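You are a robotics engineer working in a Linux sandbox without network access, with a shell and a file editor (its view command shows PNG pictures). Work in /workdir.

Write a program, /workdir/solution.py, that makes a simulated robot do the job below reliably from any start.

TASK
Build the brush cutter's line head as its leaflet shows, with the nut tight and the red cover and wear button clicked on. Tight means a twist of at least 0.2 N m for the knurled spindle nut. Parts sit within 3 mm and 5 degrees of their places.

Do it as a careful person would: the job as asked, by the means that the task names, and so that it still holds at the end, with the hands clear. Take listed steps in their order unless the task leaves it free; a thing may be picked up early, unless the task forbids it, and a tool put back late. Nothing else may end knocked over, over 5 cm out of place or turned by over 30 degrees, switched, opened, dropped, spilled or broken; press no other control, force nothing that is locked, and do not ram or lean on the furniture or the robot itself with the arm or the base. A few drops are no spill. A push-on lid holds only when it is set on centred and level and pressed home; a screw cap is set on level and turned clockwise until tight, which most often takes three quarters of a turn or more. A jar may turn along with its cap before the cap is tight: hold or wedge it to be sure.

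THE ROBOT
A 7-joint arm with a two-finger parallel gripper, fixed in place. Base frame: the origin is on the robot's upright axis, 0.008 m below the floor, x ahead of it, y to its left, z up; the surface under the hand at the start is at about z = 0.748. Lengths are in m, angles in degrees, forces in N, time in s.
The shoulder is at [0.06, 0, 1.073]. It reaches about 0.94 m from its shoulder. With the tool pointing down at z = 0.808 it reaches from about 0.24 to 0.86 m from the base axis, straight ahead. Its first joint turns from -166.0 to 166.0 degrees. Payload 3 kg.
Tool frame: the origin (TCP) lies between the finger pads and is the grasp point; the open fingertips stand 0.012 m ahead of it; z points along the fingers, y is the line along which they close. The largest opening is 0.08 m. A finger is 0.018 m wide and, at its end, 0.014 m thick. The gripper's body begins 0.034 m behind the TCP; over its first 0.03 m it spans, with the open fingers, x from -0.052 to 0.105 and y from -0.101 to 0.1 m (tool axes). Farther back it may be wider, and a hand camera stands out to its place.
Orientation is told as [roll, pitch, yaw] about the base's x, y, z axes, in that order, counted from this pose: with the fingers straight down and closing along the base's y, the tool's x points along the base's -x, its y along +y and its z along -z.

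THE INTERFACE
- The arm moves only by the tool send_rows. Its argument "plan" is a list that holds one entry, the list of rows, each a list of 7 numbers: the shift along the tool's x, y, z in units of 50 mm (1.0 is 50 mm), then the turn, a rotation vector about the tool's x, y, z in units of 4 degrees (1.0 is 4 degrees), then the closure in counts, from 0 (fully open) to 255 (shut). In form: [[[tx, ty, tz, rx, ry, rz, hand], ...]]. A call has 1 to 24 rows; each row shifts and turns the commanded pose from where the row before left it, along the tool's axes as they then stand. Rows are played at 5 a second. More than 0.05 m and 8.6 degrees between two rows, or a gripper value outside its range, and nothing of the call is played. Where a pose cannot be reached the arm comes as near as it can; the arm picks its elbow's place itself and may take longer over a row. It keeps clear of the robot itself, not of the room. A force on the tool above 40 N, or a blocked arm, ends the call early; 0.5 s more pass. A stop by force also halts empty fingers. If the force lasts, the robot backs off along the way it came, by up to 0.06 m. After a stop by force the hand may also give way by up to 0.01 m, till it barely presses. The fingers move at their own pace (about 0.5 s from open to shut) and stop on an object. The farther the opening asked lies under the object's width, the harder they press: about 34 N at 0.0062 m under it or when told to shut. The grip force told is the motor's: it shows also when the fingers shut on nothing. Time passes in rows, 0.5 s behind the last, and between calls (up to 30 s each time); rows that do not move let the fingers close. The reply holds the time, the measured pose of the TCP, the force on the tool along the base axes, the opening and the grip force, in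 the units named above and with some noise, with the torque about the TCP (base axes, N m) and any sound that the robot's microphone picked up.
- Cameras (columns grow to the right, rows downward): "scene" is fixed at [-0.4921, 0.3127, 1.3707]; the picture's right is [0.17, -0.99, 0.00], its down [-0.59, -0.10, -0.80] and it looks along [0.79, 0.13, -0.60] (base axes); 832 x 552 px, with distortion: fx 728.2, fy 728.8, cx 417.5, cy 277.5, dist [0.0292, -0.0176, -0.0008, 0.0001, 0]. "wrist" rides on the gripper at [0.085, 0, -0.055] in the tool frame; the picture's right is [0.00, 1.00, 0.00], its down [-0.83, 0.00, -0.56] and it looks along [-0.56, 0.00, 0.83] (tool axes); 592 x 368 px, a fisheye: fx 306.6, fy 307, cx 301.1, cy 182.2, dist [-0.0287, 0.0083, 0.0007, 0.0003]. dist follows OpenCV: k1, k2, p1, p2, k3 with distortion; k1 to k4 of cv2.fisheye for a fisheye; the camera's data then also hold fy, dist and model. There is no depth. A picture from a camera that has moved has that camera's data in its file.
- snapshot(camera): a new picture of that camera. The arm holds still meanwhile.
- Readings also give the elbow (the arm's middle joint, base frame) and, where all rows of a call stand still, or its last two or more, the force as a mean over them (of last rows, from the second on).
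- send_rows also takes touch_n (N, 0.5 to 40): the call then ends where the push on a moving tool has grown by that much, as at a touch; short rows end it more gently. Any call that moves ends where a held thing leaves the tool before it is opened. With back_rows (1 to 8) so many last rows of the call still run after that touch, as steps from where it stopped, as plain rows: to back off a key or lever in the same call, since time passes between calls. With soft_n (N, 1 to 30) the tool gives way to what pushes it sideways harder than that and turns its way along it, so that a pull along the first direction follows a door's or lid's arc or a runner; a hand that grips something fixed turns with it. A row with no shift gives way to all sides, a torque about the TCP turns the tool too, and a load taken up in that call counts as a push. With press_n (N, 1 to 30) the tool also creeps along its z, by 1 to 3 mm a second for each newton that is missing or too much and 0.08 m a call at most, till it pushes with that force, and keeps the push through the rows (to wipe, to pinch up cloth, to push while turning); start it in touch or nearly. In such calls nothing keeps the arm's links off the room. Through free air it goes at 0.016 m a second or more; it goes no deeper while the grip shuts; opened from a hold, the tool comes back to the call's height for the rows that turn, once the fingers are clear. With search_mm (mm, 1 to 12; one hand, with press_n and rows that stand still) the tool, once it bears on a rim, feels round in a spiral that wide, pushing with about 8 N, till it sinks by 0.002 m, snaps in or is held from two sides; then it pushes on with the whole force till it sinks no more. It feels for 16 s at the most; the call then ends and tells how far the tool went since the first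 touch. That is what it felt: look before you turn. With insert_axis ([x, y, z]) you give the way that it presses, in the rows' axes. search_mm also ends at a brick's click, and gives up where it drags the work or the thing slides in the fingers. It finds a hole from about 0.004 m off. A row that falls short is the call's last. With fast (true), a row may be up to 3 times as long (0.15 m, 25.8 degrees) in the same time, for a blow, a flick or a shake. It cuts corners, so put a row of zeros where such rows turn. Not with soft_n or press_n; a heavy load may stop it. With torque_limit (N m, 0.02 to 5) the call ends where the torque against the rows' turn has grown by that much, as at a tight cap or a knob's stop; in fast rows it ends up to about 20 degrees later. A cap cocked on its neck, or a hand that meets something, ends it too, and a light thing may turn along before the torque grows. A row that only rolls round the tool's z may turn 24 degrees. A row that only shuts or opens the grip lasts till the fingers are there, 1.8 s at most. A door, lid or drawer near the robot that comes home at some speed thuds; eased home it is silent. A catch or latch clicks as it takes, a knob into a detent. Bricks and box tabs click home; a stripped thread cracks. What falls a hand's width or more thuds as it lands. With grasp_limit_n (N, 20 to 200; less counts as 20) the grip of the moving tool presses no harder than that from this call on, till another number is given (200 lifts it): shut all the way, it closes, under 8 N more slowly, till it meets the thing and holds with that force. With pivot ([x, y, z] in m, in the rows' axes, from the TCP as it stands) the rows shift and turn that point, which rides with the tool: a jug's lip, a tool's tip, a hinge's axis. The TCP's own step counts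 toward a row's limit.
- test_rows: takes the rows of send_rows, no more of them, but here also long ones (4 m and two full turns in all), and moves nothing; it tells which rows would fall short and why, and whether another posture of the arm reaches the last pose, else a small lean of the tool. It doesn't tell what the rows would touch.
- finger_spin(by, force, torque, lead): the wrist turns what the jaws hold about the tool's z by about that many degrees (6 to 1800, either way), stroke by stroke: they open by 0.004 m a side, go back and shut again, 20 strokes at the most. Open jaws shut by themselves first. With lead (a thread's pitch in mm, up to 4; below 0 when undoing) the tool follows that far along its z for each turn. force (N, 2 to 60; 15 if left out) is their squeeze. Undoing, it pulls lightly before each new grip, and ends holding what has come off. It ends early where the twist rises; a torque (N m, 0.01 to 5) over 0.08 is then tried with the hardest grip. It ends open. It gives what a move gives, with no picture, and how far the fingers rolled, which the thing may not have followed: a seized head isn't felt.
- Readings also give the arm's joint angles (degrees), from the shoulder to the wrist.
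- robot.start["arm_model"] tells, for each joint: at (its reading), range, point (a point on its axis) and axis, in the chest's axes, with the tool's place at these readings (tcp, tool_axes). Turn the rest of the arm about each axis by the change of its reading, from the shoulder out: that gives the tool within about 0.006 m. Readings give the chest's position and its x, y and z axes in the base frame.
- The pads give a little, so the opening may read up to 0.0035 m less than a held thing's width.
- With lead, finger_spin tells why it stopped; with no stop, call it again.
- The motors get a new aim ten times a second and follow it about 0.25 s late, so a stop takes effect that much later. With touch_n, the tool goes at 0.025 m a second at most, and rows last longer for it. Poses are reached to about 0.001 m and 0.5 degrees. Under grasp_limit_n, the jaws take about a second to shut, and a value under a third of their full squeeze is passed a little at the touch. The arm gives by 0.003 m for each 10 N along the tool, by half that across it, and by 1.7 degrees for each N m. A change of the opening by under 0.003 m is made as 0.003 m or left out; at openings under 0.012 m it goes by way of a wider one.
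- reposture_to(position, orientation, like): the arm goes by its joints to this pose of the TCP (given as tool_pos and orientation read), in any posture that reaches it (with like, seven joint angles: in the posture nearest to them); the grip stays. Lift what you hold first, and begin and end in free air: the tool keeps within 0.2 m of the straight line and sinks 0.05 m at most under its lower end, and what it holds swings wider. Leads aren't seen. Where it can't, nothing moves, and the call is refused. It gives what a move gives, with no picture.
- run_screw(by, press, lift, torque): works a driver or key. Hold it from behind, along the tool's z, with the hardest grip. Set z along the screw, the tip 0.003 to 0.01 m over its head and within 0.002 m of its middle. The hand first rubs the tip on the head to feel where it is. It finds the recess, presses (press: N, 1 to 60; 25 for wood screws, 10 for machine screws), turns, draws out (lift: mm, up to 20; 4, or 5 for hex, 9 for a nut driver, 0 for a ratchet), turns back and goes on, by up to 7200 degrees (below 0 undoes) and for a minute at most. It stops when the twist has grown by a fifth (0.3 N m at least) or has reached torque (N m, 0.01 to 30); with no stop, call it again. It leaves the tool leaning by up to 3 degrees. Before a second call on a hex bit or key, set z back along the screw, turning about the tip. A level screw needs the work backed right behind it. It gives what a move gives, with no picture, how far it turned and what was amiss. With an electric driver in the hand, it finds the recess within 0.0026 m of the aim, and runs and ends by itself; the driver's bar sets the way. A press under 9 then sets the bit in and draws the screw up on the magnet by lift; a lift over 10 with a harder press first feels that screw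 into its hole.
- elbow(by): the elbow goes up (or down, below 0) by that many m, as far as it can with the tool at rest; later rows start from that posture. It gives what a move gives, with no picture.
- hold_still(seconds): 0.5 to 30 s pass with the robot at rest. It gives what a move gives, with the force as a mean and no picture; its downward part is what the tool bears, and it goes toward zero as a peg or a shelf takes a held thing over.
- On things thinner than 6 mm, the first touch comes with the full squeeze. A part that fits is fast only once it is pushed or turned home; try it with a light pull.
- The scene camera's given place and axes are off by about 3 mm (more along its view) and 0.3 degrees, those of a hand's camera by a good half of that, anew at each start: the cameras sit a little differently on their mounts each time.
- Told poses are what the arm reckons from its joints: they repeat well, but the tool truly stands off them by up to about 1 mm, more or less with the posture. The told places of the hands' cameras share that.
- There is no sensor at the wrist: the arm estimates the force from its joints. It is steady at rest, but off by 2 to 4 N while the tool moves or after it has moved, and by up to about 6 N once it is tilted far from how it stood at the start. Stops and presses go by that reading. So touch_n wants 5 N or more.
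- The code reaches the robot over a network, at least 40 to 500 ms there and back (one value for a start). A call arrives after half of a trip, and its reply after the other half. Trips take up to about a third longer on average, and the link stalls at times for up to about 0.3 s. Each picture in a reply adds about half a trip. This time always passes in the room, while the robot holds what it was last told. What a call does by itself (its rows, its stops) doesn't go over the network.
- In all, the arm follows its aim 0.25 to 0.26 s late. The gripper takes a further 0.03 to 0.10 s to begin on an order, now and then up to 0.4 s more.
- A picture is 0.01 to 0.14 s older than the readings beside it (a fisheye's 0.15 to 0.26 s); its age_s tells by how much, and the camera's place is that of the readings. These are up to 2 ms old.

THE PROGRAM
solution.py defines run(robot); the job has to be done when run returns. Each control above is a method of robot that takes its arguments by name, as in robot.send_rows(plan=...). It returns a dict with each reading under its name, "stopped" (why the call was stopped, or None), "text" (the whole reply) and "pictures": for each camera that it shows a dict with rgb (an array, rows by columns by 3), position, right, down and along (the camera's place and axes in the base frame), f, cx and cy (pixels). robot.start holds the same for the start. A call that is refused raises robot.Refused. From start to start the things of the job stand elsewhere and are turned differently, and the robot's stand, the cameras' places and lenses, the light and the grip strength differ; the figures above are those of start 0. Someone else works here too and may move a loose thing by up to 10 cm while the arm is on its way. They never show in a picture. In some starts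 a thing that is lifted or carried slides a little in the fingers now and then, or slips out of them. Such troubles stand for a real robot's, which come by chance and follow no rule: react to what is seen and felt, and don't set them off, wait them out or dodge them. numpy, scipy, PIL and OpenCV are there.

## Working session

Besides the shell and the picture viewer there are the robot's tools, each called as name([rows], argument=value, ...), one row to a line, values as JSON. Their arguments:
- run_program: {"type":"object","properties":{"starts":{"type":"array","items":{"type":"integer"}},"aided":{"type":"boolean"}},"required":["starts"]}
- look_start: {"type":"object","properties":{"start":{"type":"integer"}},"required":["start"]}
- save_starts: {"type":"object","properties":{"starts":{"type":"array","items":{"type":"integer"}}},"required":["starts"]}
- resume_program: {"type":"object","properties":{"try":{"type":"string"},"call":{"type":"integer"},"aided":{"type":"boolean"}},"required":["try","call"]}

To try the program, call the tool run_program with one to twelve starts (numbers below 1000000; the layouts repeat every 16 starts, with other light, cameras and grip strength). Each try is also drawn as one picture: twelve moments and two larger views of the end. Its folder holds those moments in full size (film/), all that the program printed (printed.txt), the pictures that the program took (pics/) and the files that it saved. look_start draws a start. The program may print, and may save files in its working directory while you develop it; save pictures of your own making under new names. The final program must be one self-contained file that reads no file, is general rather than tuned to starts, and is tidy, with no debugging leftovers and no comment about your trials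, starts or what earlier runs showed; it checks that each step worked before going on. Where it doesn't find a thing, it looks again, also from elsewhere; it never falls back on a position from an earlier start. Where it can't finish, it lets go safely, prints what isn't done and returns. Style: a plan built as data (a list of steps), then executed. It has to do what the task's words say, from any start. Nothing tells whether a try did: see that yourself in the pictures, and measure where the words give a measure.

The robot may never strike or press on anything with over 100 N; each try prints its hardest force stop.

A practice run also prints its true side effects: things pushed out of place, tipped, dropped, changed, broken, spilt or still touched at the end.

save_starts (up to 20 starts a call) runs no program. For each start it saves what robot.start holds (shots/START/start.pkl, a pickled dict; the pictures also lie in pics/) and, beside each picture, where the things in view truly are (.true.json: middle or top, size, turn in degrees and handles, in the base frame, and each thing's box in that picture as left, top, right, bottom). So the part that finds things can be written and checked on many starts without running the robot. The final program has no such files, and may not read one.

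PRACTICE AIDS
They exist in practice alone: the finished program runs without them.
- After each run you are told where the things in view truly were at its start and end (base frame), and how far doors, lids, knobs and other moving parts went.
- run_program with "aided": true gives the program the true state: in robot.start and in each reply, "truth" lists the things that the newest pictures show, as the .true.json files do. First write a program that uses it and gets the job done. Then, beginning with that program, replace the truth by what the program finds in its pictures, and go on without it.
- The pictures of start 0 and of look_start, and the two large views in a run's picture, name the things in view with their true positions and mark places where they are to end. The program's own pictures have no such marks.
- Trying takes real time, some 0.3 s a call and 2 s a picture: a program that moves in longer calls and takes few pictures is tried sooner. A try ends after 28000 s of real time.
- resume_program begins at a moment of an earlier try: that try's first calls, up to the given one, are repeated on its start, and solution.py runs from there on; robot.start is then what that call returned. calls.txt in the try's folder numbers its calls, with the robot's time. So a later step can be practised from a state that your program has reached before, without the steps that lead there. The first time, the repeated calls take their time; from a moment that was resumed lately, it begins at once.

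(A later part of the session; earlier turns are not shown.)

```bash
cd /workdir; ls; ls src dev; wc -l src/*.py; cat mk.sh; cat src/40_arm.py
```

```text
__pycache__
build.sh
dev
lg.sh
mk.sh
pics
runs
shots
solution.py
src
start0
dev:
colours.pkl
e1.py
e2.py
e3.py
ed.py
final_v1.py
fits.py
jj.py
lib.py
mkres.py
names.py
show.py
spy.py
sum.py
t1.py
t10.py
t11.py
t12.py
t13.py
t14.py
t15.py
t16.py
t17.py
t18.py
t19.py
t2.py
t20.py
t21.py
t22.py
t23.py
t24.py
t25.py
t26.py
t27.py
t28.py
t29.py
t3.py
t30.py
t31.py
t32.py
t33.py
t34.py
t4.py
t40.py
t41.py
t42.py
t5.py
t6.py
t7.py
t8.py
t9.py
util.py
x1.py
x10.py
x11.py
x12.py
x2.py
x20.py
x21.py
x3.py
x4.py
x5.py
x6.py
x7.py
x8.py
x9.py
xlib.py
xr.py

src:
00_head.py
10_shapes.py
15_dims.py
20_vision.py
30_find.py
40_arm.py
50_room.py
60_job.py
70_hand.py
80_fit.py
   91 src/00_head.py
  129 src/10_shapes.py
   83 src/15_dims.py
  195 src/20_vision.py
  133 src/30_find.py
  193 src/40_arm.py
   90 src/50_room.py
  193 src/60_job.py
  322 src/70_hand.py
  262 src/80_fit.py
 1691 total
cd /workdir; cat src/*.py > dev/lib.py; cat dev/lib.py dev/spy.py "$@" > solution.py; python3 -m py_compile solution.py; python3 dev/names.py dev/lib.py all
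# ---------------------------------------------------------------- the arm

FINGERS_DOWN = np.diag([-1.0, 1.0, -1.0])
FINGERTIP = 12.0
WIDEST = 80.0
CAMERA_AT = np.array([85.0, 0.0, -55.0])
CAMERA_ALONG = np.array([-0.56, 0.0, 0.828])
GIVE_PER_NEWTON = 0.33


def tool_axes(yaw, lean=0.0):
    """Fingers down with the camera facing along yaw; a lean swings the fingers that way too."""
    return turn(UP * yaw) @ turn((0, -lean, 0)) @ FINGERS_DOWN


def swing_and_yaw(axes):
    """Splits the tool's axes into a yaw and the level rotation vector that then leans it."""
    normal = np.cross(-UP, axes[:, 2])
    swing = unit(normal) * np.degrees(np.arctan2(length(normal), -axes[2, 2]))
    return swing, Pose(R=turn(-swing) @ axes @ FINGERS_DOWN).yaw


def fingers(gap):
    """The two fingers in the tool's frame."""
    return Shape([prism for side in (-1, 1) for prism in (
        Prism(-8, FINGERTIP + 0.5, hx=10, hy=8, y=side * (gap / 2 + 7.5)),
        Prism(-20, -8, hx=10, hy=10, y=side * (gap / 2 + 13)),
        Prism(-40, -20, hx=12, hy=16, y=side * (gap / 2 + 15)))], spacing=20)


def lattice(xs, ys, zs):
    return np.stack(np.meshgrid(xs, ys, zs), axis=-1).reshape(-1, 3)


HAND_BODY = np.vstack(
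    [lattice(xs, np.linspace(-102, 102, 30), z) for xs, z in (((-16, -5, 5, 16), -35), ((-19, 19), (-50, -70, -95)))]
    + [lattice(x, (-16, -8, 0, 8, 16), z) for x, z in (((-30, -41), -46), (-52, (-46, -59, -72, -85)))]
    + [lattice(x, (-13, -4, 4, 13), z) for x, z in ((55, -78), (74, -69), (82, -61), (91, -53), (98, -62), (106, -73))]
    + [lattice((-25, 25), (-104, 104), -140)]
    + [(r * np.cos(a), r * np.sin(a), z) for r, z in ((47, -110), (55, -165), (70, -230)) for a in np.radians(range(0, 360, 15))])

WRIST_JOINT = np.vstack([lattice(x + 68 * np.cos(a), np.arange(-60, 136, 13), z + 68 * np.sin(a))
                         for x, z in ((0, 0), (-70, 15)) for a in np.radians(range(-180, 61, 12))])


def hand_points(gap):
    """Points on the outside of fingers, gripper, camera and wrist, in the tool's frame."""
    profile = ((0, 12), (5, 12), (10, 12), (14, 12), (15, 4), (16, -5), (18, -12), (21, -18), (24, -24), (27, -30))
    return np.vstack([HAND_BODY] + [lattice((-9, -3, 3, 9), (gap / 2 + y, -gap / 2 - y), z) for y, z in profile])


class Arm:
    """Moves the tool between poses, and keeps track of both the commanded pose (aim) and the measured one."""

    def __init__(self, robot):
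        self.robot = robot
        model = robot.start["arm_model"]
        joints, tcp, last_axis = 1000 * np.array(model["point"]), 1000 * np.array(model["tcp"]), np.array(model["axis"][6])
        self.shoulder = 1000 * np.array(robot.start["chest position"]) + joints[1]
        self.stretch = length(joints[3] - joints[1]) + length(joints[5] - joints[3])
        self.tool_length = float((tcp - joints[5]) @ last_axis)
        self.wrist_offset = length(np.cross(tcp - joints[5], last_axis))
        self.twist_range = (15 - model["range"][6][1], -15 - model["range"][6][0])
        self.clicked = False
        self.read(robot.start)
        self.aim, self.opening = self.pose, WIDEST

    def read(self, reply):
        self.reply = reply
        axes = Rotation.from_euler("xyz", reply["orientation"], degrees=True).as_matrix() @ FINGERS_DOWN
        self.pose = Pose(1000 * np.array(reply["tool_pos"]), axes)
        self.gap, self.joints = 1000 * reply["finger_gap"], reply["joint angles"]
        self.force = np.array(reply.get("mean force", reply["force"]))
        self.clicked |= any("heard" in line and ("click" in line or "snap" in line) for line in reply["text"].splitlines())

    def outward(self, point):
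        return heading(point - self.shoulder)

    def lookout(self, yaw):
        """A pose high over the bench and near the robot, facing that way."""
        return Pose(self.shoulder + turn(UP * yaw) @ (420, 0, 20), tool_axes(yaw))

    def twist(self, pose):
        """The tool's yaw against the outward direction, which the last joint has to make up."""
        middle = np.mean(self.twist_range)
        return wrap(swing_and_yaw(pose.R)[1] - self.outward(pose.p) - middle) + middle

    def wrist(self, pose):
        """The joint at the forearm's end, which stands off the tool's axis toward the shoulder and turns about its own y."""
        along = pose.R[:, 2]
        back = pose.p - self.tool_length * along
        axis = unit(np.cross(along, self.shoulder - back))
        forward = unit(np.cross(axis, UP))
        return Pose(back + self.wrist_offset * np.cross(axis, along), np.c_[forward, axis, np.cross(forward, axis)])

    def wrist_points(self, pose):
        """Points round that joint. It may sink as the elbow follows a sideways lean; at full stretch it has no such play."""
        wrist = self.wrist(pose)
        return wrist.apply(WRIST_JOINT) - UP * min(0.5 * wrist.tilt, 4 * max(self.spare_reach(pose), 0) - 23)

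    def outline(self, poses, carried):
        """Points on what the tool carries and on the forearm's end, with the tool in each of the poses."""
        return np.vstack([pose.apply(carried) for pose in poses] + [self.wrist_points(pose) for pose in poses if pose.tilt < 175])

    def spare_reach(self, pose):
        return self.stretch - length(self.wrist(pose).p - self.shoulder)

    def strain(self, pose):
        """By how many degrees the tool leans outward farther than the wrist bends without the elbow's help."""
        out = (pose.p - self.shoulder)[:2]
        return max(np.degrees(np.arcsin(pose.R[:2, 2] @ out / length(out))) - (length(out) - 270) / 8, 0)

    def reaches(self, pose, strain=0.0):
        return (self.spare_reach(pose) > 0.5 and self.strain(pose) <= strain
                and self.twist_range[0] <= self.twist(pose) <= self.twist_range[1])

    def between(self, start, end, step):
        """Poses on the straight way from start to end, each within a row of the one before."""
        (swing0, yaw0), (swing1, _) = swing_and_yaw(start.R), swing_and_yaw(end.R)
        yaw_by = self.twist(end) - self.twist(start) + wrap(self.outward(end.p) - self.outward(start.p))
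        count = int(np.ceil(max(length(end.p - start.p) / step, np.hypot(yaw_by, length(swing1 - swing0)) / 7.5, 1)))
        return [Pose(start.p + t * (end.p - start.p), turn(swing0 + t * (swing1 - swing0)) @ tool_axes(yaw0 + t * yaw_by))
                for t in np.arange(1, count + 1) / count]

    def rows(self, poses):
        steps = [a.inverse() @ b for a, b in zip([self.aim, *poses], poses)]
        closure = round(255 * (1 - self.opening / WIDEST))
        return [[*(step.p / 50).tolist(), *(turn_of(step.R) / 4).tolist(), closure] for step in steps]

    def way(self, stations, step):
        return [pose for a, b in zip([self.aim, *stations], stations) for pose in self.between(a, b, step)]

    def can_follow(self, *stations):
        """Asks the robot whether its joints allow the way through these poses."""
        poses = self.way(stations, 60)
        return "fall short" not in self.robot.test_rows(plan=[self.rows(poses[::-1 - len(poses) // 24][::-1])])["text"]

    def play(self, poses, **options):
        """Sends the poses as rows. Returns why the robot stopped early, or None."""
        for first in range(0, len(poses), 24):
            batch = poses[first:first + 24]
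            self.read(self.robot.send_rows(plan=[self.rows(batch)], **options))
            self.aim, stopped = batch[-1], self.reply["stopped"]
            if stopped or "press_n" in options:
                self.recover_aim()
            if stopped and "left the tool" in stopped:
                raise Trouble("it slipped out of the fingers")
            if stopped:
                return stopped
        return None

    def recover_aim(self):
        """Works out the commanded pose after a call that changed it by itself."""
        if "now the measured one" in self.reply["text"]:
            self.aim = self.pose
            return
        near = length((self.aim.p - self.pose.p)[:2]) < 1.2
        level = self.pose.p[2] - GIVE_PER_NEWTON * max(self.force[2] - 2, 0)
        aligned = length(turn_of(self.aim.R.T @ self.pose.R)) < 2
        self.aim = Pose([*(self.aim if near else self.pose).p[:2], level], (self.aim if aligned else self.pose).R)

    def move(self, *stations, step=45.0):
        """Moves through free air by way of the given poses. Returns whether it got there."""
        poses = self.way(stations, step)
        stopped = self.play(poses + poses[-1:])
        miss = np.r_[self.pose.p - self.aim.p, turn_of(self.pose.R @ self.aim.R.T)]
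        self.aim = self.aim.nudged(miss * (0.3 if length(miss) < 1.5 else 1))
        if stopped:
            raise Trouble("the arm met something on its way")
        return length(miss) < 3

    def feel(self, shift, force=6.0, step=1.5):
        """Moves straight until the tool meets something. Returns whether it did."""
        poses = self.between(self.aim, self.aim.shifted(shift), step)
        return bool(self.play(poses[:-24], touch_n=force) or self.play(poses[-24:], touch_n=force))

    def roll(self, angle, step=24.0):
        """Turns the tool about its own axis, clockwise as seen along the fingers."""
        count = int(np.ceil(abs(angle) / step))
        if self.play([self.aim @ Pose(R=turn(UP * angle * k / count)) for k in range(1, count + 1)]):
            raise Trouble("the hand was stopped as it turned")

    def straighten(self, yaw):
        """Goes by the joints to the lookout that faces that way, ending with the whole arm in one upright plane."""
        pose, like = self.lookout(yaw), [yaw, 0, 0, self.joints[3], 0, self.joints[5], 0]
        self.read(self.robot.reposture_to(position=(pose.p / 1000).tolist(), orientation=[0, 0, yaw], like=like))
        self.aim = pose

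    def open_to(self, opening):
        self.opening = float(np.clip(opening, 0, WIDEST))
        self.play([self.aim])
```

```bash
cd /workdir; cat src/60_job.py
```

```text
# ---------------------------------------------------------------- getting about and looking

NOMINAL_LEVEL = 745.0
FARTHEST_REACH = 920.0
MOST_SWIVEL = 55.0
SURVEY_POINTS = ((-230, 130), (-230, -110), (0, -130), (220, -130), (220, 60), (0, 80))


class Scout:
    """The arm and its cameras at the bench."""

    def __init__(self, robot):
        self.robot, self.arm, self.bench = robot, Arm(robot), Bench()
        self.mount = np.zeros(6)
        self.load = NO_POINTS

    def snapshot(self, screens=()):
        picture = self.robot.snapshot(camera="wrist")["pictures"]["wrist"]
        return View(picture, self.mount, [(fingers(self.arm.gap), self.arm.pose), *screens])

    def room_along(self, poses, body, without=None):
        return self.bench.room(self.arm.outline(poses, body), without)

    def travel(self, target):
        """Goes up, across and down to the target, by the shortest of a few ways that keep clear of everything."""
        arm, bench, start = self.arm, self.bench, self.arm.aim
        body = np.vstack([hand_points(max(arm.gap, arm.opening)), self.load])
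        wanted = min(15, self.room_along([start, target], body) - 1)
        backs = [np.zeros(3)] + [-distance * bench.head.R[:, 1] for distance in (80, 160)]
        ways = []
        for rise in (0, 30, 60, 100, 160, 240):
            height = max(start.p[2], target.p[2]) + rise
            over = [pose.shifted(UP * (height - pose.p[2])) for pose in (start, target)]
            for back in backs:
                detour = [pose.shifted(back) for pose in over if bench.head.local(pose.p)[1] > 20 and back.any()]
                stations = [start] + [self.within_reach(pose) for pose in (over[0], *detour, over[1])] + [target]
                legs = [(a, b) for a, b in zip(stations, stations[1:]) if length(a.p - b.p) + length(a.R - b.R) > 1e-3]
                room = self.room_along([start] + [p for a, b in legs for p in arm.between(a, b, 12)], body)
                ways.append((max(wanted - room, 0), sum(length(a.p - b.p) for a, b in legs), [b for _, b in legs]))
            if min(way[0] for way in ways) == 0:
                break
        lack, _, stations = min(ways, key=lambda way: way[:2])
        if lack > 10:
            raise Trouble("there is no clear way for the hand")
        return arm.move(*stations, target, step=30 if len(self.load) else 45)

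    def face_ahead(self):
        """Straightens the arm and brings it clear of the post at the back of the robot's stand."""
        self.arm.straighten(float(np.clip(self.arm.outward(self.arm.pose.p), -90, 90)))

    def unwind(self):
        """Straightens the arm if its elbow has wandered so far aside that a joint might run into its end."""
        arm, yaw = self.arm, self.arm.outward(self.bench.head.p)
        if abs(arm.joints[0] - arm.outward(arm.pose.p)) > MOST_SWIVEL:
            self.travel(arm.lookout(yaw))
            with suppress(self.robot.Refused):
                arm.straighten(yaw)

    def within_reach(self, pose):
        """The pose, drawn in toward the shoulder as far as it has to be."""
        inward = turn(UP * self.arm.outward(pose.p)) @ (-2, 0, 0)
        for _ in range(150):
            if self.arm.spare_reach(pose) > 4:
                break
            pose = pose.shifted(inward)
        return pose

    def look_at(self, point, distance, yaw=0.0, screens=(), wanted=NO_POINTS):
        """A wrist picture of the point from about that distance, facing as nearly by yaw off outward as there is room for.

        If possible, the screens hide none of the wanted points.
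        """
        self.unwind()
        arm = self.arm
        body, options = hand_points(max(arm.gap, arm.opening)), []
        for farther in (0, 40, 100):
            for lean in (0, 12, 24):
                for aside in range(-180, 180, 15):
                    axes = tool_axes(arm.outward(point) + yaw + aside, lean)
                    ideal = Pose(point - axes @ (CAMERA_AT + (distance + farther) * CAMERA_ALONG), axes)
                    pose = self.within_reach(ideal)
                    hidden = (~unscreened(wanted, pose.apply(CAMERA_AT), screens)).sum() if len(wanted) else 0
                    options.append((abs(aside) + 3 * lean + 2 * farther + 2 * length(pose.p - ideal.p) + 25 * hidden, pose))
        for _, pose in sorted(options, key=lambda option: option[0]):
            if arm.reaches(pose) and self.room_along([pose], body) > 15:
                self.travel(pose)
                return self.snapshot(screens)
        raise Trouble("there is no room to take a look")

    def sight_gear_head(self):
        """Finds the gear head and the leaflet roughly, from afar."""
        for view in self.distant_views():
            score, head = find_gear_head(view, NOMINAL_LEVEL)
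            if score > 0.35:
                self.bench.head, self.bench.leaflet = head, find_leaflet([view], head)[1]
                return
        raise Trouble("the gear head is not in sight")

    def distant_views(self):
        """The scene camera's pictures, then the wrist camera's from along an arc round the robot."""
        yield View(self.robot.start["pictures"]["scene"])
        yield self.snapshot()
        first = self.arm.outward(self.arm.pose.p)
        for yaw in np.clip(first + np.array([0, -35, -70, -35, 0, 35, 70]), -110, 110):
            self.arm.move(self.arm.lookout(yaw))
            yield self.snapshot()
            yield View(self.robot.snapshot(camera="scene")["pictures"]["scene"])

    def measure_gear_head(self):
        """Looks at the spindle from four sides and touches its top; this also calibrates the wrist camera."""
        arm, bench = self.arm, self.bench
        view = self.look_at(bench.head.apply((0, 20, 30)), 260)
        guesses = [bench.head.nudged(np.r_[UP * dz, UP * yaw]) for dz in range(-24, 25, 4) for yaw in (-3, 0, 3)]
        head = refine(GEAR_HEAD, sweep(GEAR_HEAD, guesses, [view], grid(45, 2), 1.3)[1], [view], LEVEL)
        if match(GEAR_HEAD, head, [view]) < 0.35:
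            raise Trouble("the gear head is not where it seemed to be")
        bench.leaflet, bench.head = bench.leaflet.shifted(head.p - bench.head.p), head
        views = [view] + [self.look_at(head.apply(UP * 60), 145, yaw) for yaw in (180, 90, -90, 0)]
        head, mount = calibrate(views, head, self.mount, 10, (14, 12, 10, 8, 6, 4, 3, 2, 2))
        outward = arm.outward(head.p)
        arm.opening = 0
        arm.move(Pose(head.apply(UP * (SPINDLE_TOP + FINGERTIP + 14)), tool_axes(outward)))
        if not arm.feel(-24 * UP, step=1):
            raise Trouble("the spindle's top was not felt")
        rise = arm.pose.p[2] - FINGERTIP - SPINDLE_TOP - head.p[2]
        head = head.shifted(rise * UP)
        mount[:3] += rise * UP @ view.told.R
        arm.move(arm.aim.shifted(10 * UP))
        arm.open_to(WIDEST)
        for yaw in (-90, 0, 180, 90):
            arm.move(Pose(head.apply(UP * SPINDLE_TOP), tool_axes(outward + yaw)))
            views.append(self.snapshot())
        head, mount = calibrate(views, head, mount, FIXED, (6, 4, 3, 2, 2, 2))
        if min(match(GEAR_HEAD, head, [view]) for view in views) < 0.3:
            raise Trouble("the views of the gear head do not agree")
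        bench.head, self.mount = head, mount

    def chart_bench(self):
        """Looks over the whole work area."""
        bench = self.bench
        views = [self.look_at(bench.head.apply((x, y, 0)), 290, screens=bench.screens()) for x, y in SURVEY_POINTS]
        return Chart(views, bench.head, *WORK_AREA)

    def chart_around(self, point):
        """Looks over the bench round a point, from three sides."""
        place = np.array([*point[:2], self.bench.level])
        views = [self.look_at(place, 270, yaw, self.bench.screens()) for yaw in (-70, 70, 0)]
        return Chart(views, Pose(place), (-170, -170), (170, 170))

    def survey(self):
        """Finds the parts on the bench, with a second round if one is missing, and whatever else stands there."""
        bench = self.bench
        bench.forget_layout()
        for _ in range(2):
            chart = self.chart_bench()
            bench.leaflet = find_leaflet([View(view.picture, self.mount, view.screens[:2]) for view in chart.views], bench.head)[1]
            found = [self.identify(part, chart, [STANDING]) for part in PLAINEST_FIRST if part not in bench.fitted | bench.loose]
            if all(found):
                break
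        bench.note_clutter(chart.crowded())

    def identify(self, part, chart, lies):
        """Picks the part out on the chart, with a closer look where there is doubt. Returns whether it is there."""
        bench, best = self.bench, (0.0, None)
        fits = [(score, pose) for score, pose in find_part(part, lies, chart, bench.known_distances)
                if bench.in_work_area(pose.p) and length((pose.p - self.arm.shoulder)[:2]) < FARTHEST_REACH]
        for score, pose in fits[:6]:
            if score < 0.55 or pose.tipped or part.shape is EYELET or part in bench.last_seen:
                score, pose = self.examine(part, part.shape.middle(pose))
            best = max(best, (part.margin(score, pose), pose), key=lambda fit: fit[0])
            if best[0] > 0.03:
                break
        if best[1]:
            bench.note_part(part, best[1])
        return part in bench.loose

    def examine(self, part, point):
        """How the part, standing or tipped, would best fit what lies at the point, seen closely from two sides."""
        shape, place = part.shape, np.array([*point[:2], self.bench.level])
        views = [self.look_at(point, 130 + shape.radius, yaw, self.bench.screens(), place + 3 * UP + grid(10, 5)) for yaw in (-40, 40)]
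        poses = [fit_resting(shape, lie, place, views, 10) for lie in (STANDING, *part.lies)]
        return max(((strict_match(shape, pose, views), pose) for pose in poses), key=lambda fit: fit[0])

    def locate(self, part):
        """The part's pose. If that is not known, it is sought round its last known place, then all over the bench."""
        bench, lies = self.bench, [STANDING, *part.lies]
        if part not in bench.loose and part in bench.last_seen:
            self.identify(part, self.chart_around(bench.last_seen[part]), lies)
        if part not in bench.loose and not self.identify(part, self.chart_bench(), lies):
            raise Trouble("it is nowhere to be seen")
        return bench.loose[part]
```

```bash
cd /workdir; cat src/80_fit.py
```

```text
# ---------------------------------------------------------------- fitting

THREAD_PITCH = 1.25
STROKE = 240.0
STROKE_END = -100.0
TIGHT = 0.2
MOST_MISFIT = 2.9


@dataclass(frozen=True)
class Fitting:
    """One picture of the leaflet: a part, and the height of its foot over the bench once it is fitted.

    The part first meets the work with its foot at `entry`. In the fingers it may stop up to `slack` over
    its seat; `fasten`, if any, then brings it home. An eyelet's seat lies `aside` of the spindle.
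    """
    part: Part
    height: float
    entry: float
    slack: float
    fasten: object = None
    aside: float = 0.0


def misfit(part, pose, seat):
    """How far the part's rims are from their places, on average."""
    return np.linalg.norm(pose.apply(part.shape.rims) - seat.apply(part.shape.rims), axis=1).mean()


class Fitter(Handler):
    """Puts the parts on the gear head."""

    def seat_of(self, fitting):
        """The eyelets' seats go with the housing, which has some play on the spindle."""
        bench = self.bench
        base = bench.fitted.get(SPOOL_HOUSING, bench.head) if fitting.aside else bench.head
        return Pose([*base.apply((fitting.aside, 0, 0))[:2], bench.level + fitting.height], base.R)

    def keep_in_reach(self, fitting):
        """Moves the part aside if, by its turn, the growing line head would make it hard to take."""
        for _ in range(4):
            if self.would_be_blocked(fitting):
                self.lay_ready(fitting.part, self.seat_of(fitting))

    def would_be_blocked(self, fitting):
        bench, pose, fitted = self.bench, self.locate(fitting.part), self.bench.fitted
        bench.fitted = {earlier.part: self.seat_of(earlier) for earlier in LEAFLET_ORDER[:LEAFLET_ORDER.index(fitting)]}
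        cost = least_cost(self.useful_grasps(fitting.part, pose, self.seat_of(fitting)))
        bench.fitted = fitted
        return cost > 45

    def fit(self, fitting):
        """Brings the part to its seat, unless a mishap has left it there; then fastens it and looks whether it sits right."""
        part, seat = fitting.part, self.seat_of(fitting)
        if not self.is_left_on_seat(fitting, seat):
            self.fetch(part, seat)
            self.set_on(fitting, seat)
        elif fitting.fasten:
            grasp = min(grasps(part, self.bench.loose[part], 0), key=lambda grasp: abs(self.arm.twist(grasp.tool)))
            if not self.take(part, replace(grasp, opening=part.width + 8)):
                raise Trouble("it has moved")
        if fitting.fasten:
            fitting.fasten(self, seat)
        self.let_go(part.width + 7, 45)
        self.check(fitting)

    def is_left_on_seat(self, fitting, seat):
        last_seen = self.bench.last_seen.get(fitting.part)
        pose = last_seen is not None and length((last_seen - seat.p)[:2]) < 25 and self.look_on_seat(fitting)
        return pose and misfit(fitting.part, pose, seat) < (fitting.slack if fitting.fasten else MOST_MISFIT)

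    def height_over(self, seat):
        return (self.arm.pose @ self.hold.pose).p[2] - seat.p[2]

    def over_seat(self, seat, height):
        options = self.seatings(self.hold.part, self.hold.pose, seat)
        if not options:
            raise Trouble("it sits in the fingers so that it cannot be fitted")
        return options[0].tool.shifted((height - HOVER) * UP)

    def set_on(self, fitting, seat):
        """Lowers the held part on its seat. While it lands on a rim, it is dabbed on at the likeliest place that is left."""
        arm, lead = self.arm, fitting.entry - fitting.height
        self.carry(self.over_seat(seat, lead + 14))
        self.check_hold()
        seated, places = self.over_seat(seat, 0), grid(3, 0.15)
        chances, height = (2 + (places ** 2).sum(axis=1)) ** -3.0, lead + 2.5
        arm.clicked = False
        for _ in range(40):
            place = places[chances.argmax()]
            arm.move(seated.shifted(place + (height + 1.5) * UP))
            arm.feel(-(height + 5.5) * UP)
            height = self.height_over(seat)
            if height < fitting.slack:
                return
            for tried, certainty in (((arm.pose @ self.hold.pose).p - seat.p, 0.9), (place, 0.5)):
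                chances *= 1 - certainty * np.exp(-((places - tried)[:, :2] ** 2).sum(axis=1) / 0.25)
        raise Trouble("it does not go down on its seat")

    def screw_down(self, seat):
        """Starts the nut on its thread, then runs it down, stroke by stroke, until the wrist feels that it is tight."""
        arm, to_go = self.arm, max(self.height_over(seat), 0)
        strokes = int(np.ceil(to_go / THREAD_PITCH * 360 / STROKE))
        level, lowest = arm.pose.p[2] - 0.8, arm.pose.p[2] - to_go
        axis = (arm.pose @ self.hold.pose).p[:2]
        arm.roll(max(arm.twist(arm.aim) - STROKE_END, 1), step=12)
        self.forget_hold()
        for stroke in range(strokes + 6):
            arm.open_to(SPINDLE_NUT.width + 7)
            arm.roll(arm.twist(arm.aim) - STROKE_END - STROKE)
            arm.move(Pose([*axis, max(level, lowest)], tool_axes(arm.outward(seat.p) + STROKE_END + STROKE)))
            tight = stroke >= strokes and self.greatest_twist() > TIGHT
            self.grip_nut()
            arm.roll(arm.twist(arm.aim) - STROKE_END)
            if tight:
                return
            level -= THREAD_PITCH * STROKE / 360
        raise Trouble("it does not get tight")

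    def grip_nut(self):
        self.arm.open_to(0)
        if abs(self.arm.gap - SPINDLE_NUT.width) > 2.5:
            raise Trouble("it has come off the stud")

    def greatest_twist(self):
        """Turns slowly, first with open fingers and then gripping. Returns the most twist that gripping added, in N m."""
        arm, twists = self.arm, []
        for count in range(34):
            if count == 12:
                self.grip_nut()
            arm.roll(2)
            twists.append(arm.reply["ft_torque"][2])
        return np.convolve(twists[12:], np.ones(4) / 4, "valid").max() - np.mean(twists[2:12])

    def press_home(self, seat):
        """Presses straight down until the part has clicked."""
        arm = self.arm
        for _ in range(3):
            arm.play([arm.aim] * 15, press_n=30)
            arm.move(arm.pose)
            if arm.clicked:
                return
        raise Trouble("it does not click")

    def push_home(self, seat):
        """Lets go of the button and presses it in with the shut fingers."""
        arm = self.arm
        self.let_go(WEAR_BUTTON.width + 8, 22)
        arm.open_to(0)
        arm.feel(-20 * UP)
        self.press_home(seat)
        arm.move(arm.aim.shifted(10 * UP))

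    def look_on_seat(self, fitting):
        """Looks from two sides for the part on or over its seat. Returns its pose, or None."""
        bench, part, seat = self.bench, fitting.part, self.seat_of(fitting)
        self.arm.opening = WIDEST
        views = [self.look_at(part.shape.middle(seat), 150, yaw, bench.screens(part)) for yaw in (45, -45)]
        shifts = stacked(grid(3, 0.5), np.arange(-2, fitting.entry - fitting.height + 2))
        score, pose = fit_near(part.shape, seat, views, shifts, LEVEL, range(-12, 13, 2))
        bench.fitted.pop(part, None)
        bench.loose.pop(part, None)
        if part.margin(score, pose) > 0:
            bench.loose[part] = pose
        return bench.loose.get(part)

    def check(self, fitting, most_misfit=MOST_MISFIT):
        """Makes sure that the part is seen to sit on its seat."""
        seat, pose = self.seat_of(fitting), self.look_on_seat(fitting)
        if not pose:
            raise Trouble("it is not to be seen on its seat")
        if misfit(fitting.part, pose, seat) > most_misfit:
            raise Trouble("it does not sit right")
        self.bench.fitted[fitting.part] = self.bench.loose.pop(fitting.part)

    def free_hand(self):
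        """Puts down what the fingers still hold, and lifts them clear."""
        arm, hold = self.arm, self.hold
        if hold and arm.opening == 0 and arm.gap > 2:
            try:
                arm.move(self.within_reach(arm.aim.shifted(45 * UP)), step=10)
                self.put_down(settled(hold.part, arm.pose @ hold.pose).R)
                return
            except Trouble as trouble:
                print(f"Putting down the {hold.part.name}: {trouble}.")
            if self.hold and arm.gap > 2:
                arm.feel((self.bench.level - arm.aim.p[2]) * UP, step=4)
        self.let_go(arm.gap + 6, 45)


# ---------------------------------------------------------------- the plan

@dataclass(frozen=True)
class Step:
    words: str
    action: object
    arguments: tuple = ()
    tries: int = 2
    needed: bool = True


LEAFLET_ORDER = [
    Fitting(GRASS_CUP, height=50, entry=81, slack=1.7),
    Fitting(DRIVE_PLATE, height=53, entry=81, slack=10),
    Fitting(SPOOL_HOUSING, height=64.5, entry=81, slack=2.5),
    Fitting(SPINDLE_NUT, height=69, entry=101, slack=8.7, fasten=Fitter.screw_down),
    Fitting(FIRST_EYELET, height=80.5, entry=101, slack=5, aside=-44.25),
    Fitting(SECOND_EYELET, height=80.5, entry=101, slack=5, aside=44.25),
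    Fitting(BUMP_SPRING, height=84, entry=101, slack=2.5),
    Fitting(LINE_SPOOL, height=69, entry=107, slack=3),
    Fitting(BUMP_KNOB, height=97, entry=107, slack=3),
    Fitting(SPOOL_COVER, height=95, entry=125, slack=4.5, fasten=Fitter.press_home),
    Fitting(WEAR_BUTTON, height=119, entry=125, slack=4.5, fasten=Fitter.push_home),
]
FIND_PARTS = Step("find the parts", Fitter.survey)
FREE_HAND = Step("take the hand clear", Fitter.free_hand, needed=False)


def build_plan():
    fits = [Step(f"fit the {fitting.part.name}", Fitter.fit, (fitting,), tries=7) for fitting in LEAFLET_ORDER]
    precautions = [Step(f"keep the {fitting.part.name} in reach", Fitter.keep_in_reach, (fitting,), tries=3, needed=False)
                   for fitting in LEAFLET_ORDER]
    return [
        Step("straighten the arm", Fitter.face_ahead, tries=3, needed=False),
        Step("find the gear head", Fitter.sight_gear_head),
        Step("measure the gear head", Fitter.measure_gear_head),
        FIND_PARTS,
        *fits[:2],
        *precautions[3:],
        *fits[2:4],
        Step("check the housing under the tight nut", Fitter.check, (LEAFLET_ORDER[2], HOUSING.radius * np.radians(5))),
        *fits[4:],
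        FREE_HAND,
    ]


def attempt(fitter, step):
    """Tries the step once. Returns whether it worked."""
    try:
        step.action(fitter, *step.arguments)
        return True
    except (Trouble, fitter.robot.Refused) as trouble:
        print(f"Trying to {step.words}: {trouble}.")
        return False


def carry_out(fitter, step):
    """Does the step, starting it over after a mishap. Returns whether the plan can go on."""
    for count in range(step.tries):
        if count and count % 2 == 0:
            attempt(fitter, FIND_PARTS)
        if attempt(fitter, step):
            return True
        attempt(fitter, FREE_HAND)
    return not step.needed


def run(robot):
    fitter, plan = Fitter(robot), build_plan()
    while plan and carry_out(fitter, plan[0]):
        plan.pop(0)
    print(f"Not done: {', '.join(step.words for step in plan if step.needed)}." if plan else "The line head is built.")
```

```bash
cd /workdir; cat dev/x20.py; echo ------; cat dev/x21.py; echo ------; cat dev/spy.py; echo -----; cat dev/x7.py; ls runs | tail -20
```

```text
def run(robot):
    s=Spy(robot); a=Arm(s); a.opening=a.gap; print(a.joints, a.outward(a.pose.p))
    def tr(name,f):
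        try: f(); print(name,'ok',a.joints,a.pose.p.round(1)); return True
        except robot.Refused as e: print(name,'refused',e)
    out=a.outward(a.pose.p)
    if tr('same',a.raise_elbow): return
    for r,z in ((420,100),(480,20),(540,20),(600,20)):
        a.move(Pose(a.shoulder+turn(UP*out)@(r,0,z),tool_axes(out))); print(r,z,a.joints)
        if tr('again',a.raise_elbow): return
    tr('elbow',lambda: a.read(s.elbow(by=0.2)))
    tr('again',a.raise_elbow)
------
def _run(robot):
    f=Fitter(robot)
    for st in build_plan()[:2]: carry_out(f, st)
    print(f.arm.joints, f.arm.pose.p-f.arm.aim.p)
    f.look_at(f.bench.head.apply((0, 20, 30)), 260); print(f.arm.joints)
------

import pickle, time, traceback
np.set_printoptions(precision=2, suppress=True, linewidth=170)
LOG = open('log.txt', 'w'); FITS = []; TRUTH = []
def note(*a): print(*a, file=LOG, flush=True)
class Spy:
    def __init__(s, r): s.r = r; s.start = r.start; s.Refused = r.Refused; s.n = 0; s.k = 0
    def __getattr__(s, name):
        def call(**kw):
            l = getattr(s.r, name)(**kw); s.n += 1
            o = {k: (len(v[0]) if k == 'plan' else v) for k, v in kw.items()}
            if 'tool_pos' in l:
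                extra = [x for x in l['text'].split('\n') if x.split(':')[0] not in ('clock','tool_pos','orientation','force','mean force','ft_torque','finger_gap','gripper_force','joint angles','elbow','chest position','chest axes',"joints allow a turn about the tool's z of")]
                extra = [x.replace("the force on the tool changed by as much as was asked; the commanded pose now lies on the row's line, as far along as the tool got", 'touch') for x in extra]
                extra = [x.split(' (the readings')[0] for x in extra if not x.startswith('stops so far')]
                note('#%d %.0fs' % (s.n, l['clock']), name if name != 'send_rows' else '', ' '.join('%s=%s' % x for x in o.items()), (np.array(l['tool_pos']) * 1000).round(1).tolist(), l['orientation'], 'F', l['force'], 'Tz', l['ft_torque'][2], 'g %.1f %.0f' % (l['finger_gap'] * 1000, l['gripper_force']), 'J', [round(x) for x in l['joint angles']], *extra)
            elif name == 'snapshot':
                s.k += 1
                for p in l['pictures'].values(): p['k'] = s.k
                note('#%d pic %d' % (s.n, s.k)); s.truth = l.get('truth'); TRUTH.append((s.k, s.truth))
            else: note('#%d' % s.n, name, l['text'])
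            return l
        return call
def shape_name(shape): return next((k for k, v in globals().items() if v is shape), None)
_match = match
def match(shape, pose, views, blur=0.6):
    m = _match(shape, pose, views, blur)
    import sys
    who = sys._getframe(1).f_code.co_name
    FITS.append(dict(shape=shape_name(shape), p=pose.p, R=pose.R, score=m, who=who, views=[(v.picture.get('k', 0), v.pose.p, v.pose.R) for v in views]))
    return m
def dump():
    pickle.dump((FITS, TRUTH), open('fits.pkl', 'wb'))
-----
TN = dict(CUP='grass cup', PLATE='drive plate', HOUSING='spool housing', EYELET='line eyelet', SPRING='bump spring', SPOOL='wound line spool', KNOB='bump knob', NUT='knurled spindle nut', COVER='spool cover', BUTTON='wear button')
def true_of(w, part, near):
    T = [t for t in (getattr(w.robot, 'truth', None) or []) if t['name'] == TN[shape_name(part.shape)]]
    return min(T, key=lambda t: length(np.array(t['centre']) * 1000 - near), default=None)
def hook(cls, name, after=None, before=None):
    f = getattr(cls, name)
    def g(s, *a, **k):
        if before: before(s, *a, **k)
        r = f(s, *a, **k)
        if after: after(s, r, *a, **k)
        return r
    setattr(cls, name, g)
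def _slip(s, r, view):
    h = s.hold; m = h.part.shape.middle(s.arm.pose @ h.pose); t = true_of(s, h.part, m)
    note('  slip' if h.bias.any() else '  bias', view.picture['k'], '%.2f' % r[0], r[1], 'true', t and ((np.array(t['centre']) * 1000 - m) @ s.arm.pose.R).round(1), t and t['tilt'])
hook(Handler, 'slip_in', _slip)
hook(Handler, 'take', before=lambda s, p, g: note('TAKE', p.name, s.bench.head.local(s.bench.loose[p].p).round(), 'tilt %.0f lean %.0f twist %.0f w %.0f cost %.0f' % (s.bench.loose[p].tilt, g.lean, s.arm.twist(g.tool), g.width, g.cost)))
hook(Scout, 'examine', lambda s, r, p, pt: note('EXAMINE', p.name, s.robot.k, s.bench.head.local(pt).round(), '%.2f tilt %.0f' % (r[0], r[1].tilt)))
def _loc(s, p):
    if p not in s.bench.loose: note('SEARCH', p.name)
hook(Scout, 'locate', before=_loc)
def _seat(s, r, f):
    seat = s.seat_of(f); F = FITS[-1]; pose = Pose(F['p'], F['R']); t = true_of(s, f.part, f.part.shape.middle(seat))
    note('INSPECT', f.part.name, '%.2f' % F['score'], seat.local(pose.p), round(wrap(pose.yaw - seat.yaw), 1), 'true', t and (seat.local(np.array(t['centre']) * 1000 - UP * f.part.shape.height / 2).round(1), t['tilt']))
hook(Fitter, 'look_on_seat', _seat)
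def _around(s, r, pt):
    for t in s.robot.truth or []:
        if t['name'] in TN.values():
            c = np.array(t['centre']) * 1000
            if all(length(sh.middle(p) - c) > 5 for sh, p in s.bench.parts()): note('  UNKNOWN', t['name'], s.bench.head.local(c).round(), 'tilt', t['tilt'], 'pic', s.robot.k)
hook(Scout, 'chart_around', _around)
def _free(s):
    if s.hold and s.arm.gap < 2: note('DROP', s.hold.part.name, s.bench.head.local((s.arm.pose @ s.hold.pose).p).round())
hook(Fitter, 'free_hand', before=_free)
_print = print
def print(*a, **k):
    _print(*a, **k)
    if 'file' not in k: note('SAY', *a)
hook(Scout, 'measure_gear_head', lambda s, r: note('head', s.bench.head.p, round(s.bench.head.yaw, 1), s.mount))
_last = [None]
def _over(s, r, seat):
    if _last[0] != s.robot.n: note('  over %.1f' % r, seat.local((s.arm.pose @ s.hold.pose).p)[:2])
    _last[0] = s.robot.n
hook(Fitter, 'height_over', _over)
hook(Fitter, 'greatest_twist', lambda s, r: note('  twist %.2f' % r))
_run = run
def run(robot):
    try: _run(Spy(robot))
    except Exception: note(traceback.format_exc()); print('CRASH')
    dump()
hook(Arm, 'straighten', lambda s, r, y: note('UNWIND', s.joints))
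053_start2011
054_start2011
055_start121919
055_start167678
055_start261747
055_start264346
055_start393040
055_start491448
055_start495041
055_start57580
055_start683707
055_start816857
055_start913826
055_start947869
056_start393040
062_start10
062_start20004
062_start3081
062_start393040
062_start43
```

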